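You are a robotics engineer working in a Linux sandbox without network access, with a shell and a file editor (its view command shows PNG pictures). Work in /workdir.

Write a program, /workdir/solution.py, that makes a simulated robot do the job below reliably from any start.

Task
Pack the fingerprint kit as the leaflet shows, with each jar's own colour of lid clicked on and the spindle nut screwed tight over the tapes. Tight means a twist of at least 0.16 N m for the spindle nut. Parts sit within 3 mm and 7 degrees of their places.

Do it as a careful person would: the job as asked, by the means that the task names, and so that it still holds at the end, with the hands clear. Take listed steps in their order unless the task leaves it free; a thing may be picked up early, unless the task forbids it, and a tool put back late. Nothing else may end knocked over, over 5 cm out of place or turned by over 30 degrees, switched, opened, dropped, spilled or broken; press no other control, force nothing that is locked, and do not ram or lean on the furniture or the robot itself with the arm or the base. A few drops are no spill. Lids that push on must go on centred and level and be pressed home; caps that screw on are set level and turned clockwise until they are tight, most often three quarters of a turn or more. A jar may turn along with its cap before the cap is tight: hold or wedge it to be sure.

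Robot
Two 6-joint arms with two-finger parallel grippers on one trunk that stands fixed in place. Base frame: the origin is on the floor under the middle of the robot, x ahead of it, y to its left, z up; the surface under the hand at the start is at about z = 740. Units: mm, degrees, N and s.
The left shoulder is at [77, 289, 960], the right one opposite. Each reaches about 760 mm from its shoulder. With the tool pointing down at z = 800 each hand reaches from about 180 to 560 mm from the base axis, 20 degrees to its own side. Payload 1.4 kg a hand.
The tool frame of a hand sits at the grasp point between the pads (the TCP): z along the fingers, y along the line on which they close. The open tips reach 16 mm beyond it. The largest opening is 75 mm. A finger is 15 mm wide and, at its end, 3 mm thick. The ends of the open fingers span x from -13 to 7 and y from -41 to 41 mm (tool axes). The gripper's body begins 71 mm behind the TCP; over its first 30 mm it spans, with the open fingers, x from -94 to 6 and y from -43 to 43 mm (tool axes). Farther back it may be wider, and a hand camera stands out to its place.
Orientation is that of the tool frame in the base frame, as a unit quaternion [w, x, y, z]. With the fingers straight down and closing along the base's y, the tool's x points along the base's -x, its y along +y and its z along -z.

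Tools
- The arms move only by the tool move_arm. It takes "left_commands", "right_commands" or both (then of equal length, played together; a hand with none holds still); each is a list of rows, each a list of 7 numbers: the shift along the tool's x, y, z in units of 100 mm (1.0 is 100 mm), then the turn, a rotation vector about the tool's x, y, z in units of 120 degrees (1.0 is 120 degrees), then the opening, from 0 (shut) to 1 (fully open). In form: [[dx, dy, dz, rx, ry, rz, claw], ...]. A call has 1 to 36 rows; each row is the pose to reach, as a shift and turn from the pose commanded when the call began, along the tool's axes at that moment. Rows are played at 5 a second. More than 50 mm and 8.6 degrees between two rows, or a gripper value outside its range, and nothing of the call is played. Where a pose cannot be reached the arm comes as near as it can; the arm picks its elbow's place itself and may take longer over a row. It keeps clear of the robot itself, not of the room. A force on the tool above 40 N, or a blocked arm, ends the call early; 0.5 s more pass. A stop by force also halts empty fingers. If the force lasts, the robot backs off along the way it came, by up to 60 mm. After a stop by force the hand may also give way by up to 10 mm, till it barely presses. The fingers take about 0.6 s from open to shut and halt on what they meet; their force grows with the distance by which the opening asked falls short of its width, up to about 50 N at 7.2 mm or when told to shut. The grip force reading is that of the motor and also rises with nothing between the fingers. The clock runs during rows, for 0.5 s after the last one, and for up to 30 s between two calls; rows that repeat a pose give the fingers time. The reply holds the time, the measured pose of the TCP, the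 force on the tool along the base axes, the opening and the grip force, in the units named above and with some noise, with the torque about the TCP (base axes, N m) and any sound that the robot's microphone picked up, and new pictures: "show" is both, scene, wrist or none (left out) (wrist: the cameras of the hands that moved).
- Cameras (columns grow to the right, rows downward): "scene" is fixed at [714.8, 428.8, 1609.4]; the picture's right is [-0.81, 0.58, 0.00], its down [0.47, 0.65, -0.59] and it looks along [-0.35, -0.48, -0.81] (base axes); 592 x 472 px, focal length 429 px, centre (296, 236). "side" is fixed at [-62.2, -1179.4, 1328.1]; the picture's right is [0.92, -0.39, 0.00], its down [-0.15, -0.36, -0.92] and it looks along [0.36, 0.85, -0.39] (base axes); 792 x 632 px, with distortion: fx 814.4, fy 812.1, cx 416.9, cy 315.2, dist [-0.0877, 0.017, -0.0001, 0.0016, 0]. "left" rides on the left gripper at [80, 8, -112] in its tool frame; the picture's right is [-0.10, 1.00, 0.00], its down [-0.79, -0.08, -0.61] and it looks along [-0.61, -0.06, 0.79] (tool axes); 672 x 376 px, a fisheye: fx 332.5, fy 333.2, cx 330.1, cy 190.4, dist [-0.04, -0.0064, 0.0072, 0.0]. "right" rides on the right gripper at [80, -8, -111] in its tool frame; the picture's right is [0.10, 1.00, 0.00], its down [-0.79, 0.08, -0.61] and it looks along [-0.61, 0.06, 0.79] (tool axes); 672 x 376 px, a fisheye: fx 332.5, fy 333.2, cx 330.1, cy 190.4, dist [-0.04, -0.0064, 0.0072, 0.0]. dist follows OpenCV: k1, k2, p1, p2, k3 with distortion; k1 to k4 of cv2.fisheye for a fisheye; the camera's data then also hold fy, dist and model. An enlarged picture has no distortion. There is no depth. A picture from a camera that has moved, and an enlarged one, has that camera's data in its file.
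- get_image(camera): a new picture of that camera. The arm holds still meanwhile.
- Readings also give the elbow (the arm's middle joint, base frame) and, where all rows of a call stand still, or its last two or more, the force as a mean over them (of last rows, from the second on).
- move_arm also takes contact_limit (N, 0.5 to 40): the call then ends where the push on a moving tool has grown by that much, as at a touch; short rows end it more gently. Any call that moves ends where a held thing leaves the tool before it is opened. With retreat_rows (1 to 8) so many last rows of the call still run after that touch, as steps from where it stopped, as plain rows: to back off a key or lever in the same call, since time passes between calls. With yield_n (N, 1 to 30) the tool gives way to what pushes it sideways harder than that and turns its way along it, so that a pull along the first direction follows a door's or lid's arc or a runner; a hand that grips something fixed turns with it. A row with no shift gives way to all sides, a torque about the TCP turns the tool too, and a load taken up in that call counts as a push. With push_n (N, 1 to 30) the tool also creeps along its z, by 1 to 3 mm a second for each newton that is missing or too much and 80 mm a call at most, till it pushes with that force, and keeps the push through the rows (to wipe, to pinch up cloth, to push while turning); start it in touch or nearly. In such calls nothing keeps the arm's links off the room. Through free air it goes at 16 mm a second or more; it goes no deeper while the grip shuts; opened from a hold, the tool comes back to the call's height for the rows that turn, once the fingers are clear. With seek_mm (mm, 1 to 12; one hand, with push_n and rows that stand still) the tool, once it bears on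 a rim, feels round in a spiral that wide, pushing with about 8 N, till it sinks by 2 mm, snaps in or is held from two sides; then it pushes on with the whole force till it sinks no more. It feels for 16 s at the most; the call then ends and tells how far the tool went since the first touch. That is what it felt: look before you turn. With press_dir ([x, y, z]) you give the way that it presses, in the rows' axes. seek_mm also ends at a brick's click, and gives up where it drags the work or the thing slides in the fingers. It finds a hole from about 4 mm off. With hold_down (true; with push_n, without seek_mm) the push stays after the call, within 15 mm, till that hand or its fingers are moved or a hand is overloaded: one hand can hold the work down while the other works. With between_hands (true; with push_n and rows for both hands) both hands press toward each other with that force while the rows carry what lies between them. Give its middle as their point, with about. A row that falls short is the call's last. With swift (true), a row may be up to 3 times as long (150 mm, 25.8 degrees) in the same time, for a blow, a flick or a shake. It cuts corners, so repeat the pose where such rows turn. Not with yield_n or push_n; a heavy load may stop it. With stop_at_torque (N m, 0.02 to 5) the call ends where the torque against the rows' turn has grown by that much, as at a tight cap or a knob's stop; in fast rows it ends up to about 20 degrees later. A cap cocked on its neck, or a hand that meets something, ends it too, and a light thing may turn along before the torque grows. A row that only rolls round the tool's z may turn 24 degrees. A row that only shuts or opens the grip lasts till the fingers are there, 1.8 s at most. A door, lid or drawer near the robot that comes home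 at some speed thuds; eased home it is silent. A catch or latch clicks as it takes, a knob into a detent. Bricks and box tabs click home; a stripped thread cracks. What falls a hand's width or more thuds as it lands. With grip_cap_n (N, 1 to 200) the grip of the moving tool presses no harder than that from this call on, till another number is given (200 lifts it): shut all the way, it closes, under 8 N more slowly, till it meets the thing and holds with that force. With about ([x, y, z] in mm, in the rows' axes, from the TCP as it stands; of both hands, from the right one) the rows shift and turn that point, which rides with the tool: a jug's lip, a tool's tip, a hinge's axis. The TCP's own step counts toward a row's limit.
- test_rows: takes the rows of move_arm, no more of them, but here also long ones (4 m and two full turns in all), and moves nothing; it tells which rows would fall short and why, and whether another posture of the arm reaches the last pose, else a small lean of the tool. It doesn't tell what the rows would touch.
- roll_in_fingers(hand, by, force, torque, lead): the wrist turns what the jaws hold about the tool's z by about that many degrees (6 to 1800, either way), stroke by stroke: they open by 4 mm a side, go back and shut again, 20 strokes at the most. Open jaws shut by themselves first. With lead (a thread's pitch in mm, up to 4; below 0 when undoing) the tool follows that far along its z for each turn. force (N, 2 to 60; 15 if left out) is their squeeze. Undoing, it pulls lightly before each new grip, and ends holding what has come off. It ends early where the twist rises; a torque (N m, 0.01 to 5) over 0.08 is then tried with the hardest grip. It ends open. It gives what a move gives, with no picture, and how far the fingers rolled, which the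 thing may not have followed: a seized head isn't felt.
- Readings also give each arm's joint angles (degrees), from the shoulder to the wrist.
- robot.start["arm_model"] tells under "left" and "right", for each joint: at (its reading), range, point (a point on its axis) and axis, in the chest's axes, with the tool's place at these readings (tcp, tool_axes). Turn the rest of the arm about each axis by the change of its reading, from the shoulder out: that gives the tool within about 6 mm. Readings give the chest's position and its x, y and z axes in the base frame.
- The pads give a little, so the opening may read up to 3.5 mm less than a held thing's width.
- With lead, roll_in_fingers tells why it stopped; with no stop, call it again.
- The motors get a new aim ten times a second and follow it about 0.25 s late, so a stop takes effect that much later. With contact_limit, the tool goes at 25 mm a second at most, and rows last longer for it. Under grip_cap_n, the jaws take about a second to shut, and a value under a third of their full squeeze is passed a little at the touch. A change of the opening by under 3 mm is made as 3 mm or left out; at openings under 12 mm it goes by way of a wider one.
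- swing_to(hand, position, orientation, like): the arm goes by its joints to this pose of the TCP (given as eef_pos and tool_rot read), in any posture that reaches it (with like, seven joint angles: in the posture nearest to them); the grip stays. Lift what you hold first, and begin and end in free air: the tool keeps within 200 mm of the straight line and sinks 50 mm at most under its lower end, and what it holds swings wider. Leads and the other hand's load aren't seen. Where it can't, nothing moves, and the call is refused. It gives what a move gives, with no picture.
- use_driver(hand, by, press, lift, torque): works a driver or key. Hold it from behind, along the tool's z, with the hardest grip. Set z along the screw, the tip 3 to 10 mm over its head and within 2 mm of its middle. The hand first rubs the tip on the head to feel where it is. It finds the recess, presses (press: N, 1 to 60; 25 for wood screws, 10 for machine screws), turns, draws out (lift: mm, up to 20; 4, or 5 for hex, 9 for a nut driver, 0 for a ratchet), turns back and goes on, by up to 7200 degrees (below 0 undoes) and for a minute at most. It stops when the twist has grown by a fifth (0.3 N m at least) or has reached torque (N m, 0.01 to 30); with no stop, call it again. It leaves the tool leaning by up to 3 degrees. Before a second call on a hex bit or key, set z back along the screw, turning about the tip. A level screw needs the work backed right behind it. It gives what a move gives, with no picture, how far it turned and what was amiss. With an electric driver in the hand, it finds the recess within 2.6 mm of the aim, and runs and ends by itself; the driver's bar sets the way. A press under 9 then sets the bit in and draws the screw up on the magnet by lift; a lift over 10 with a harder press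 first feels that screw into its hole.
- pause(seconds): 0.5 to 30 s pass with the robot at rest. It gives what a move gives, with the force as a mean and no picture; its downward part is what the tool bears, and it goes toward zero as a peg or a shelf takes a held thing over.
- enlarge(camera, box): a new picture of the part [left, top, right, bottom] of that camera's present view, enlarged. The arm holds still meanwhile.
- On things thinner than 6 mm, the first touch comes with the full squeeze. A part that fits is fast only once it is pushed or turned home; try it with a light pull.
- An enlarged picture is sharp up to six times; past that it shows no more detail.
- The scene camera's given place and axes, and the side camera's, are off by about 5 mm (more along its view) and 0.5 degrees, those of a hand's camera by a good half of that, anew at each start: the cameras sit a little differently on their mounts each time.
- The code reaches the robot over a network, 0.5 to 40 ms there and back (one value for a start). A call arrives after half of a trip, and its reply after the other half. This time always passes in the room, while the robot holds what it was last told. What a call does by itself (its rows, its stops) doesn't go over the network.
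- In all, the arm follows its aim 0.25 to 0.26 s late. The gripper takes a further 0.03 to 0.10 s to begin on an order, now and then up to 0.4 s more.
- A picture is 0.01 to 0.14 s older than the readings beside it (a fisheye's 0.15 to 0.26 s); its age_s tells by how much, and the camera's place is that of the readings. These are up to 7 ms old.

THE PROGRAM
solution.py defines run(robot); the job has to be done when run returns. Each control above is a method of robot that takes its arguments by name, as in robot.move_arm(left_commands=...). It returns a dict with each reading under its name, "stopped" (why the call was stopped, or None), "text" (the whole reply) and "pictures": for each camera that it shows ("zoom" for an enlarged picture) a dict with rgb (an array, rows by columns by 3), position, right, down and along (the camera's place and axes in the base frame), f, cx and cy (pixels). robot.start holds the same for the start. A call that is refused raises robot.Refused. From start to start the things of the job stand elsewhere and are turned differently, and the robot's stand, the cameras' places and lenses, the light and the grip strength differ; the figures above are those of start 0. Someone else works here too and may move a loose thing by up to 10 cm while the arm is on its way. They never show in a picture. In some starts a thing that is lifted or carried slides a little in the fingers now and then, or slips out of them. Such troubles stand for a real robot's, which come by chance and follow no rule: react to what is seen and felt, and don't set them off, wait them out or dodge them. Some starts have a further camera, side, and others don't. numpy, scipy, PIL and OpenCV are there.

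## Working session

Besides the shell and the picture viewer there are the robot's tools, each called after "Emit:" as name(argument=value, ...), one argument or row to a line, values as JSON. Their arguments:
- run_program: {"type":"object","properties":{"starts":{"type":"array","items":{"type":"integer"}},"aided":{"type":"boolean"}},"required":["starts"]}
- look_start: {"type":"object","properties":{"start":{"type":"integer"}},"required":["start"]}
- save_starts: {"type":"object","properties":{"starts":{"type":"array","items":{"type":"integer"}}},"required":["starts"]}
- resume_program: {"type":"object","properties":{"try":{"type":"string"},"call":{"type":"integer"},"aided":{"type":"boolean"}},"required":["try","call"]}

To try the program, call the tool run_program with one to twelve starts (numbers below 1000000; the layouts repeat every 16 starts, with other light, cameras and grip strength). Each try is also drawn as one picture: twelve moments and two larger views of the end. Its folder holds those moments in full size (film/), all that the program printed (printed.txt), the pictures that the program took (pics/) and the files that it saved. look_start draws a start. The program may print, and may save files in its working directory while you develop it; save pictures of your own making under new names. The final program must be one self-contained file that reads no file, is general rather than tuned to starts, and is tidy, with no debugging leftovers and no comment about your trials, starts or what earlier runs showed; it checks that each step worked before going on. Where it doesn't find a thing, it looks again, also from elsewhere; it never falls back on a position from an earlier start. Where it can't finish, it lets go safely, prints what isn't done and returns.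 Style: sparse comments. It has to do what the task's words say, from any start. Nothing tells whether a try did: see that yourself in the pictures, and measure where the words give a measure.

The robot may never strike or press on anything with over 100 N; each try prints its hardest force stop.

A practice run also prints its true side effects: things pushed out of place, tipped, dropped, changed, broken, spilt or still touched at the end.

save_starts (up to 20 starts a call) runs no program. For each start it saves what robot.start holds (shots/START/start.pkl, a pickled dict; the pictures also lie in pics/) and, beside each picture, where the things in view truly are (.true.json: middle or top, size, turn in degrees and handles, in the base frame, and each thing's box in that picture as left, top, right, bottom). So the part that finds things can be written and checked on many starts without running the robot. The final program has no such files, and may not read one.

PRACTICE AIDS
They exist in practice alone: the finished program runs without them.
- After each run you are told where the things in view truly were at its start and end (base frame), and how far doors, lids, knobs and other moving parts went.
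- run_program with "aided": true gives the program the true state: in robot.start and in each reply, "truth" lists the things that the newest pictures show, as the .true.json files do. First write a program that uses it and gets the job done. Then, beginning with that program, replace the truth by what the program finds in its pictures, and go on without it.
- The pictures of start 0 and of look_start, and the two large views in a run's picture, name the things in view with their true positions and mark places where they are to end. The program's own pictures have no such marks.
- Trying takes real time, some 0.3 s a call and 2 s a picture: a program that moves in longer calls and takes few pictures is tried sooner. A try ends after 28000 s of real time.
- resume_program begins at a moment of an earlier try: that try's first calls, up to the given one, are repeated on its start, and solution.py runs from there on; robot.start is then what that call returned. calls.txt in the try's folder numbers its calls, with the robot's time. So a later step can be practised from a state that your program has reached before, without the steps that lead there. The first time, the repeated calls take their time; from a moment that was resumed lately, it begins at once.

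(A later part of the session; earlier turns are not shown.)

```bash
cd /workdir && ls && cat mk.sh && wc -l src/*.py && cat exp_res.py && cat exp_tip.py
```

```text
base.py
bench.py
cal1.pkl
cal2.py
cal3.py
calls.py
cam.py
det0.pkl
det8.pkl
drift.py
ed.py
ent.py
exp.py
exp_a.py
exp_cal.py
exp_deck.py
exp_drop.py
exp_fall.py
exp_fault.py
exp_nut.py
exp_nut2.py
exp_nut3.py
exp_nut4.py
exp_res.py
exp_servo.py
exp_swiv.py
exp_tip.py
fingerG.npy
fitprof.py
inhand.py
ins.sh
lay.py
lg.sh
lint.py
log.txt
mk.sh
mm.py
mont.py
mp.py
mz.py
off.py
offl.py
old
pc.py
pics
pt.sh
rim.py
runs
sh.py
shots
slips.py
solution.py
src
st.py
start0
surv.py
t.py
t10.py
t11.py
t12.py
t13.py
t14.py
t15.py
t16.py
t17.py
t18.py
t19.py
t2.py
t20.py
t21.py
t22.py
t23.py
t24.py
t25.py
t26.py
t27.py
t28.py
t29.py
t3.py
t30.py
t31.py
t32.py
t33.py
t34.py
t35.py
t36.py
t37.py
t38.py
t39.py
t4.py
t40.py
t41.py
t42.py
t43.py
t44.py
t45.py
t46.py
t47.py
t48.py
t49.py
t5.py
t50.py
t51.py
t52.py
t53.py
t54.py
t55.py
t56.py
t57.py
t58.py
t59.py
t6.py
t60.py
t61.py
t62.py
t63.py
t64.py
t65.py
t66.py
t67.py
t68.py
t69.py
t7.py
t70.py
t71.py
t72.py
t73.py
t74.py
t75.py
t76.py
t77.py
t78.py
t79.py
t8.py
t80.py
t81.py
t9.py
v
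#!/bin/bash
# mk.sh [-f] files... : concatenates into solution.py; -f strips the #DBG lines
python3 - "$@" <<'P'
import sys
files=sys.argv[1:];final=files[0]=='-f';out=''
for f in files[final:]:
    s=open(f).read()
    if '#MAIN\n' in s: s=s.split('#MAIN\n',1)[1]
    out+=s
if final: out=''.join(l for l in out.splitlines(True) if '#DBG' not in l)
compile(out,'solution.py','exec')
open('solution.py','w').write(out)
P
   209 src/a_geom.py
   172 src/b_shapes.py
   176 src/c1_track.py
   113 src/c2_detect.py
   247 src/d_arm.py
   265 src/e_world.py
   209 src/f_survey.py
   190 src/g_plan.py
   406 src/h_job.py
  1987 total
#MAIN


def resume(robot, cls, pattern):
    import glob
    start = dict(robot.start); start['pictures'] = {}
    for name in ('scene', 'side', 'left', 'right'):
        try: start['pictures'][name] = robot.get_image(camera=name)['pictures'][name]
        except robot.Refused: pass
    class R:
        def __getattr__(s, k): return getattr(robot, k)
    r = R(); r.start = start
    w = cls(r)
    here = np.r_[start['left_eef_pos'], start['right_eef_pos']]
    best = None
    for f in glob.glob('/workdir/runs/' + pattern):
        d = pickle.load(open(f, 'rb'))
        e = norm(np.concatenate([forward(s, a[0]['q'])[:3, 3] for s, a in zip((1, -1), d['arms'])]) - here) + abs(max(float(a[0].get('clock', 0)) for a in d['arms']) - start['clock'])
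        if best is None or e < best[0]: best = e, f
    log('===== resume', best)
    return w, w.restore(best[1])
#MAIN


def tip(packer, part, aside):
    plan = packer.plan(part)
    packer.way, packer.setbacks = plan, 0
    packer.take(part, plan)
    arm = plan.arm
    target = packer.bring(arm, lambda: packer.seat(part) @ pose([0, aside, 0]), DEPTH)
    for h in (DEPTH + 13, DEPTH + 2):
        packer.align(arm, False); arm.lower(target(h), packer.foot(arm), 1.2)
    packer.release(plan, packer.seat(part), packer.caddy)
    part.done = True
    log('TIPPED', part.name)
    try: packer.inspect(part, arm)
    except Failure as f: log('FAILURE', f); packer.unsure = True


def run(robot):
    packer, _ = resume(robot, Packer, '069_start*/d*.pkl')
    packer.unsure = False
    for name in list(packer.parts)[9:]:
        packer.given_up += (name,)
    for name, aside in (('white cards', 5), ('black cards', -5), ('ink box', 6)):
        part = packer.parts[name]
        try:
            if packer.unsure: packer.take_stock()
            part.done = False
            tip(packer, part, aside)
        except Exception as e:
            log('FAILURE (tip)', name, __import__('traceback').format_exc()); packer.unsure = True
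            if packer.carrier: packer.attempt(packer.put_back, part, 3)
    attempt = packer.attempt
    packer.attempt = lambda step, part, tries: attempt(step, part, min(tries, 4))
    packer.work()
    for arm in packer.arms:
        packer.withdraw(arm); packer.park(arm)
    print('Not done:', [p.name for p in list(packer.parts.values())[:9] if not p.done or p.name in packer.given_up])
```

```bash
cd /workdir && diff -r old/src_077 src
```

```text
diff -r old/src_077/e_world.py src/e_world.py
85c85
<         self.last, self.base = self.pose[:3, 3], None
---
>         self.last, self.base, self.done = self.pose[:3, 3], None, False
125a126,130
> 
>     def thread(self, nut):
>         """Takes the nut to be somewhere on its thread."""
>         nut.put(raised(self.seat(nut), 5), SEATED + np.r_[2 * Z, 0, 0, 0], self.caddy)
>         nut.done = True
diff -r old/src_077/f_survey.py src/f_survey.py
129c129
<                 seat = raised(self.seat(part), 11 * (part.kind is NUTS))
---
>                 seat = raised(self.seat(part), 5 * (part.kind is NUTS))
131c131
<                     log('found seated', part.name)  #DBG
---
>                     log('found seated', part.name, part.patch.match(views, seat[None])[0])  #DBG
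133c133,134
<                     part.done = part.kind is NUTS
---
>                     if part.kind is NUTS:
>                         self.thread(part)
diff -r old/src_077/h_job.py src/h_job.py
54c54
<             if not self.confirm(part, doubts, arm) and not part.done:
---
>             if not self.confirm(part, doubts, arm):
73c73
<         part.origin = part.pose
---
>         part.origin, on_spindle = part.pose, part.kind is NUTS and part.parent is self.caddy
77c77,82
<         self.check_load(arm)
---
>         _, decks = self.check_load(arm)
>         if on_spindle and not any(fit.good for fit in decks):
>             arm.slide(part.origin @ plan.grasp, step=3)
>             self.release(plan, part.origin)
>             self.thread(part)
>             raise Failure('it is fast on its thread')
234c239
<         self.release(plan, raised(self.seat(part), self.offset(part)[2] * (part.kind is NUTS)), self.caddy)
---
>         self.release(plan, self.seat(part), self.caddy)
237,238c242,243
<             self.belief.loosen(part.block, [0, 0, 1.5, 0, 0, 0])
<         if part.kind is not LIDS:
---
>             self.thread(part)
>         elif part.kind is not LIDS:
249c254
<         part.done = bool(norm(aside) < 2.7 and height < (12 if part.kind is NUTS else 3.5) and lean_of(T) < 6)
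---
>         part.done = bool(norm(aside) < 2.7 and height < 3.5 and lean_of(T) < 6)
```

```bash
cd /workdir && cat src/h_job.py
```

```text
from g_plan import *
#MAIN


# ---------------------------------------------------------------- the job

CREEP = np.array([0.18, 0.07, 0.18, 0.05, 0.3, 0.05])
SLIDES = [(4 + abs(way) / 8, np.r_[way * Z, 0, 0, 0], [0.6, 0.2, 1.5, 0.2, 1, 0.2]) for way in (0, -4, -8, -12, -16, -20, 4, 8, 12)]
SWIVELS = [(4 + abs(angle) / 8, np.r_[0, 0, 0, angle * Y], [1.2, 0.2, 1.2, 0.3, 2 + abs(angle) / 15, 0.3])
           for size in (4, 9, 15, 22, 30, 40) for angle in (size, -size)]
SLIPS = SLIDES[:6] + [(6, 0, 10 * CREEP)] + [(cost + 3, *doubt) for cost, *doubt in SWIVELS]
KNOCKS = [(cost - 2, *doubt) for cost, *doubt in SLIDES] + [(4, 0, 10 * CREEP)] + SWIVELS
GRIPPED = [1, 0.4, 0.7, 0.7, 0.7, 0.7]
STUCK = [(7, np.r_[height * Z, 0, 0, 0], [1.2, 1.2, 2, 2.5, 2.5, 1.5]) for height in (6, 11, 16, 22)]
LEANS = [(4, np.r_[0, 0, 0, turn], [1, 1, 0.3, 2, 2, 0]) for turn in 6 * circle(6)]
TIPS = [(5, [0, 13 * way, height, angle * way, 0, 0], [0.5, 3, 1, 3, 1, 1])
        for height, angle in ((13.5, 30), (17.5, 42)) for way in (1, -1)]
PECKS = np.vstack([np.zeros((2, 3)), 1.6 * circle(5)])
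TIGHT = 0.24


def centred(T, part):
    """A part's pose in the tool's frame, once the fingers have squared it up between them."""
    up = unit(T[:3, 2] * [1, 0, 1])
    side = unit(T[:3, 1] - up * (up @ T[:3, 1]))
    if not part.is_round:
        side = max(Y, -Y, np.cross(up, Y), np.cross(Y, up), key=lambda way: way @ T[:3, 1])
    return pose(T[:3, 3] * [1, 0, 1], np.c_[np.cross(side, up), side, up])


def askew(part):
    """The ways in which a part may stand askew in its hole: a slim one leans, and a pack tips over the rim."""
    return LEANS if part.is_slim else TIPS * (not part.is_round and part.parent is not None)


class Packer(Planner):
    unsure = True  # whether the table has to be looked over before the next step
    way, setbacks = None, 0  # the plan for the part in hand, and how often it was tried
    given_up = ()

    def reach_for(self, part, plan):
        """Brings the open fingers around a part, looking twice on the way down."""
        arm = plan.arm
        target = lambda height: raised(part.pose @ plan.grasp, height)
        for other in self.arms:
            if other is not arm:
                self.park(other)
        lift = hover_height(part, plan.grip)
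        self.travel(arm, target(lift), min(OPEN, plan.grip.width + SPARE))
        turn, lean = 0 if part.is_round and not part.lies else 5, 1 if part.kind.foot else 0
        near = [(4, 0, [5, 5, 0, 0, 0, turn])] + askew(part)
        far = [] if part.done else [(6, 0, [10, 10, lean / 3, lean, lean, turn])]
        for height, tolerance, doubts in ((lift - 20, np.inf, near + far), (0, 1.5, near)):
            if not self.confirm(part, doubts, arm):
                part.deny('it is not where it was seen')
            arm.lower(target(height), PAD, tolerance)

    def grips(self, plan, force):
        plan.arm.squeeze(force)
        log('  gripped', plan.arm.width)  #DBG
        return -3.8 < plan.arm.width - plan.grip.width < 4

    def take(self, part, plan):
        arm, before = plan.arm, (self.belief.mean.copy(), self.belief.cov.copy())
        try:
            self.reach_for(part, plan)
            log('  off', to_twist(inverse(part.pose @ plan.grasp) @ arm.pose))  #DBG
            if not self.grips(plan, part.kind.squeeze):
                part.deny('the fingers did not close on it')
        except Failure:
            self.belief.mean, self.belief.cov = before  # the looks may have fitted the wrong edges
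            raise
        part.origin, on_spindle = part.pose, part.kind is NUTS and part.parent is self.caddy
        part.put(arm.pose @ centred(inverse(arm.pose) @ part.pose, part), GRIPPED, arm)
        arm.load = part
        arm.rise(30)
        _, decks = self.check_load(arm)
        if on_spindle and not any(fit.good for fit in decks):
            arm.slide(part.origin @ plan.grasp, step=3)
            self.release(plan, part.origin)
            self.thread(part)
            raise Failure('it is fast on its thread')
        log('  in hand', to_twist(plan.grasp @ part.local(self.belief.mean)), arm.width)  #DBG

    def check_load(self, arm, knocked=False):
        """Measures how the part sits in the fingers."""
        part = arm.load
        if arm.width < 6:
            raise Failure('it has slipped out of the fingers')
        self.belief.loosen(part.block, CREEP)
        doubts = [(2, -self.belief.mean[part.block], GRIPPED), *(KNOCKS if knocked else SLIPS)]
        return self.examine(part, doubts, arm, thorough=knocked)

    def holds_well(self, plan):
        part = plan.arm.load
        slid = -(plan.grasp @ part.local(self.belief.mean))[2, 3]
        return slid < 0.6 * (2 * part.middle[2] - plan.grip.tips)

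    def holding(self, arm, T):
        """The tool pose that puts the held part at this pose."""
        return T @ inverse(arm.load.local(self.belief.mean))

    def foot(self, arm):
        return arm.load.local(self.belief.mean)[:3, 3]

    def offset(self, part):
        return (inverse(self.seat(part)) @ part.pose)[:3, 3]

    def clears(self, arm, poses):
        """Whether the hand's body and camera keep off everything at these poses."""
        gaps, far = self.gaps(arm, poses, hand_spheres(arm.side, arm.width), Solids(self.obstacles(arm, arm.load)))
        return ((gaps > 1) | (far < 110)).all(-1)

    def best_turn(self, arm, T, entry):
        """How the held part is best turned to go in at this pose; None if the hand can't take it there."""
        turns, obstacles = spin(Z, np.arange(0, 360, 6.0 if arm.load.is_round else 180)), self.obstacles(arm, arm.load)
        poses = self.holding(arm, T @ turns)
        for spare in (1, 4, 8):
            costs = self.rate(arm, raised(poses, spare), arm.width + SPARE, entry + 25, obstacles)
            costs[~self.clears(arm, poses)] = np.inf
            if np.isfinite(costs.min()):
                return turns[costs.argmin()]
        return None

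    def bring(self, arm, seat, entry):
        """Carries the held part to over a seat; returns the tool's pose by the part's height over that seat."""
        turn = self.best_turn(arm, seat(), entry)
        if turn is None:
            raise Failure('its place is out of reach')
        target = lambda height: self.holding(arm, raised(seat() @ turn, height))
        log('  bring', heading_of(target(0)), arm.solve(target(0)))  #DBG
        self.travel(arm, target(entry + 26 + 12 * (arm.load.kind.shape is TAPE)))
        return target

    def release(self, plan, rest, parent=None):
        """Lets go of the held part where it comes to rest, turned as it is."""
        arm, part = plan.arm, plan.arm.load
        rest = rest @ spin(Z, yaw_of(inverse(rest) @ part.pose))
        arm.open(arm.width + SPARE)
        arm.load = None
        part.put(rest, SEATED, parent)
        arm.rise(hover_height(part, plan.grip))

    def set_down(self, plan):
        arm, part = plan.arm, plan.arm.load
        entry = DEPTH if plan.site[2, 3] > TABLE + 3 else 0
        target = self.bring(arm, lambda: plan.site, entry)
        for height in (entry + 10, -1):
            self.check_load(arm)
            arm.slide(target(height), self.foot(arm), step=6)
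        self.release(plan, pose([*part.pose[:2, 3], plan.site[2, 3]], plan.site[:3, :3]))
        part.stand(part.pose, 1.5)
        if not self.confirm(part, [(4, 0, [4, 4, 0, 0, 0, 0])], arm):
            part.deny('it did not stay where it was put')

    def check_decks(self, fits):
        if any(fit.amiss for fit in fits) and not any(fit.size >= 20 and fit.share > 0.58 for fit in fits):
            raise Failure('the caddy is not where it was seen')

    def align(self, arm, knocked):
        """Looks at the held part over the caddy, with the fixed cameras too where the hand's own leaves doubt."""
        part = arm.load
        fits, decks = self.check_load(arm, knocked)
        if not fits[0].good: log('  NOT SEEN in hand')  #DBG
        spread = np.diag(self.belief.predict(lambda x: inverse(self.caddy.locate(x)) @ part.locate(x))[1])
        log('  align', self.offset(part), lean_of(part.pose), '+-', np.sqrt(spread), 'force', arm.force, 'cams', len(fits))  #DBG
        if len(self.truth): log('  truth', [(t['name'], t['centre'], t['tilt']) for t in self.truth if 'caddy' in t['name'] or norm(np.array(t['centre'])[:2] - part.pose[:2, 3]) < 15], 'believed', locus(part.pose, part.shape.spheres[:, 2].max() / 2 * Z), self.caddy.pose[:3, 3])  #DBG
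        if len(fits) == 1 and (spread[:2].sum() > 0.25 or not decks[0].good):
            decks += self.examine(part, [])[1]
            log('  watched', self.offset(part), lean_of(part.pose))  #DBG
        self.check_decks(decks)

    def sinks(self, arm):
        """Lets the held part creep into its seat, short of the bottom, where it would swivel; returns whether it went in."""
        part, entry = arm.load, arm.load.kind.entry
        floor, rows = entry - 4 if part.kind in (LIDS, NUTS) else 4.5, 7
        for force, ceiling in ((4, entry - 2), (4, entry - 4), (4, entry - 4), (7, floor + 1.5)):
            before = self.offset(part)[2]
            arm.creep(rows, force)
            log('  crept', rows, before, self.offset(part), 'force', arm.force[2])  #DBG
            if part.kind is NUTS and self.offset(part)[2] > floor:
                arm.creep(4, 8, seek_mm=4)
                log('  sought', self.offset(part))  #DBG
            *aside, height = self.offset(part)
            if height > ceiling or norm(aside) > 4 or arm.width < 6:
                return False
            if height < floor:
                break
            rows = int((height - floor + 1) / np.clip((before - height) / rows, 1.4, 3.2)) + 1
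        return True

    def enter(self, arm, target):
        """Lowers the held part into its seat, trying all around where it lands on the rim."""
        entry = arm.load.kind.entry
        for peck, aside in enumerate(pose(self.setbacks * PECKS)):
            for height, tolerance, knocked in ((entry + 13, np.inf, peck > 0), (entry + 3, 1.2, False)):
                self.align(arm, knocked)
                if not self.clears(arm, target(0)):
                    raise Failure('it has swivelled too far in the fingers')
                arm.lower(aside @ target(height), self.foot(arm), tolerance)
            inside = self.sinks(arm)
            arm.sync()
            if inside or 'snap' in arm.heard:
                return
            log('  RIM')  #DBG
            arm.slide(target(entry + 24))
        raise Failure('it does not go in')

    def press(self, arm):
        rest = arm.aim
        for force in (14, 22, 29, 35):
            if 'snap' not in arm.heard:
                arm.bear(-force * Z, point=self.foot(arm), rows=3, hold=2)
                log('  press', force, self.offset(arm.load), lean_of(arm.load.pose), arm.force, arm.torque)  #DBG
        arm.send(np.linspace(arm.aim, rest, 4)[1:], hold=2)
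        if 'snap' not in arm.heard:
            raise Failure('it did not click')

    def start_thread(self, arm, target):
        seat = self.seat(arm.load)
        poses = seat @ spin(-Z, np.arange(0, 91, 5.0)) @ inverse(seat) @ target(self.offset(arm.load)[2] - 1)
        usable = np.isfinite(self.rate(arm, poses, arm.width + SPARE, 30, self.obstacles(arm, arm.load))).cumprod().sum()
        log('  first stroke', 5 * usable - 5)  #DBG
        if usable > 1:
            arm.twist(poses[:usable], TIGHT)

    def insert(self, plan):
        arm, part = plan.arm, plan.arm.load
        target, arm.heard = self.bring(arm, lambda: self.seat(part), part.kind.entry), ''
        try:
            self.enter(arm, target)
            if part.kind is LIDS:
                self.press(arm)
            elif part.kind is NUTS:
                self.start_thread(arm, target)
        except (Failure, self.robot.Refused):
            if not (part.kind is LIDS and 'snap' in arm.heard):
                raise
        self.release(plan, self.seat(part), self.caddy)
        part.done = True
        if part.kind is NUTS:
            self.thread(part)
        elif part.kind is not LIDS:
            self.inspect(part, arm)

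    def inspect(self, part, arm=None):
        """Makes sure that a packed part sits in its place."""
        part.done = False
        if not self.confirm(part, STUCK * bool(arm) + askew(part), arm):
            part.deny('it did not stay in its place')
        T = inverse(self.seat(part)) @ part.pose
        *aside, height = locus(T, part.middle) - part.middle
        log('  seated', part.name, np.r_[aside, height], lean_of(T), 'caddy', self.caddy.pose[:3, 3])  #DBG
        part.done = bool(norm(aside) < 2.7 and height < 3.5 and lean_of(T) < 6)
        if not part.done:
            raise Failure('it does not sit right')

    def tighten(self, nut):
        """Turns the nut clockwise, stroke by stroke, till it is down and its torque stops the hand twice."""
        plan, sweep = self.plan_strokes(nut)
        arm, stops, low = plan.arm, 0, False
        self.reach_for(nut, plan)
        if norm(self.offset(nut)[:2]) > 4 or lean_of(nut.pose) > 8:
            nut.done = False
            raise Failure('it has come off its thread')
        grasp = spin(Z, yaw_of(inverse(self.seat(nut)) @ nut.pose)) @ plan.grasp
        tool = lambda angles: raised(self.seat(nut), self.offset(nut)[2] - 0.5) @ spin(-Z, angles) @ grasp
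        for _ in range(int(3000 / sweep) + 4):
            low = low or self.offset(nut)[2] < 1
            if not self.grips(plan, 50 if low else 20):
                raise Failure('the fingers did not close on it')
            stopped = arm.twist(tool(np.linspace(0, sweep, int(sweep / (2.5 if low else 7)) + 2)[1:]), TIGHT)
            log('  stroke', self.offset(nut), 'head', heading_of(arm.pose), 'T', arm.torque, 'w', arm.width, arm.heard)  #DBG
            stops = stops + 1 if stopped else 0
            arm.open(plan.grip.width + SPARE)
            if stops >= (2 if low else 4):
                break
            turned = sweep / 2 + wrap(heading_of(tool(sweep / 2)) - heading_of(arm.pose))
            arm.follow(arm.solve(tool(np.linspace(turned, 0, 12)[1:])), hold=1)
            self.belief.loosen(nut.block, [0, 0, 0.4, 0, 0, 0])
            self.check_decks(self.examine(nut, [] if low else [(4, 0, [2, 2, 3, 3, 3, 0])], arm)[1])
        arm.rise(hover_height(nut, plan.grip))
        if not (low and stops >= 2):
            raise Failure('it does not screw down tight')
        return True

    @property
    def carrier(self):
        return next((arm for arm in self.arms if arm.load), None)

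    def withdraw(self, arm):
        arm.sync()
        if arm.load:
            arm.squeeze(arm.load.kind.squeeze)
            if arm.width < 6:
                arm.load.lose()
                arm.load = None
        if arm.pose[2, 3] < 925:
            if not arm.load:
                arm.open(max(arm.opening, arm.width + SPARE))
            arm.rise(60)

    def take_stock(self):
        for arm in self.arms:
            self.withdraw(arm)
        if self.carrier:
            self.check_caddy(self.fixed_shots() + [(self.carrier, self.snap(self.carrier))])
        else:
            self.survey()
        self.unsure = False

    def attempt(self, step, part, tries):
        """Repeats a step till it says that it is done, and takes stock after each failure."""
        for arm in self.arms:
            arm.snags.clear()
        for _ in range(tries):
            try:
                if self.unsure:
                    self.take_stock()
                self.venture = None
                if step(part):
                    return True
            except (Failure, ValueError, self.robot.Refused) as failure:
                log('FAILURE', part.name, failure, __import__('traceback').format_exc() if isinstance(failure, ValueError) else '')  #DBG
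                self.dump()  #DBG
                print(f'{part.name}: {failure}')
                self.unsure = True
                if self.venture:
                    self.venture[0].snags.append(self.venture[1])
        return False

    def put_back(self, part):
        """Sets the held part down where it came from or elsewhere; failing that, with the hand as it took it."""
        arm = self.carrier
        if arm:
            self.setbacks += 1
            sites = [T for T in (part.origin, *self.free_sites(part)) if self.best_turn(arm, T, DEPTH) is not None]
            if sites and self.setbacks < 7:
                self.set_down(self.way._replace(site=sites[max(self.setbacks - 3, 0) % len(sites)]))
            else:
                self.travel(arm, raised(part.origin @ self.way.grasp, 40))
                self.let_go(part)
        return True

    def let_go(self, part):
        """Lowers the held part gently onto whatever is below it."""
        arm, self.unsure = self.carrier, True
        if arm:
            for _ in range(4):
                arm.creep(30, 3)
            arm.open(arm.width + SPARE)
            part.lose()
            arm.load = None
        return True

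    def pack(self, part):
        """Moves a part to its seat or to a site on the way; after two failures, or if it hangs by its edge, it is put back."""
        if not part.known:
            raise Failure('it is not to be seen')
        if not (part.done or self.carrier):
            self.way, self.setbacks = self.plan(part), 0
            self.take(part, self.way)
        if self.carrier and self.setbacks < 2 and self.holds_well(self.way):
            self.setbacks += 1
            (self.insert if self.way.site is None else self.set_down)(self.way)
        self.put_back(part)
        return part.done and (part.kind is not NUTS or self.tighten(part))

    def recheck(self, part):
        for arm in self.arms:
            self.park(arm)
        self.belief.loosen(self.caddy.block, [1, 1, 0.3, 0.03, 0.03, 0.3])
        self.belief.loosen(part.block, SEATED)
        self.inspect(part)
        return True

    def stays(self, part):
        return part.done and (part.shape in (JAR, LID, TAPE, NUT) or self.attempt(self.recheck, part, 1))

    def work(self):
        """Packs all parts in order, then checks those that stand loose, and packs anew what has shifted."""
        for _ in range(4):
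            due = [part for part in self.parts.values() if part.name not in self.given_up and not self.stays(part)]
            log('===== checked', time.process_time())  #DBG
            for part in due:
                log('=====', part.name, time.process_time()); self.dump() if self.caddy.known else 0  #DBG
                if part.support in self.given_up or not self.attempt(self.pack, part, 12):
                    self.given_up += (part.name,)
                    if self.carrier and not self.attempt(self.put_back, part, 4) and not self.attempt(self.let_go, part, 3):
                        return
            if not due:
                return


def run(robot):
    packer = Packer(robot)
    packer.work()
    for arm in packer.arms:
        try:
            packer.withdraw(arm)
            if not arm.load:
                packer.park(arm)
        except (Failure, ValueError, robot.Refused) as failure:
            print(f'{arm.name} hand: {failure}')
    undone = [part.name for part in packer.parts.values() if part.name in packer.given_up or not part.done]
    print('Not done: ' + ', '.join(undone) if undone else 'The kit is packed.')
```

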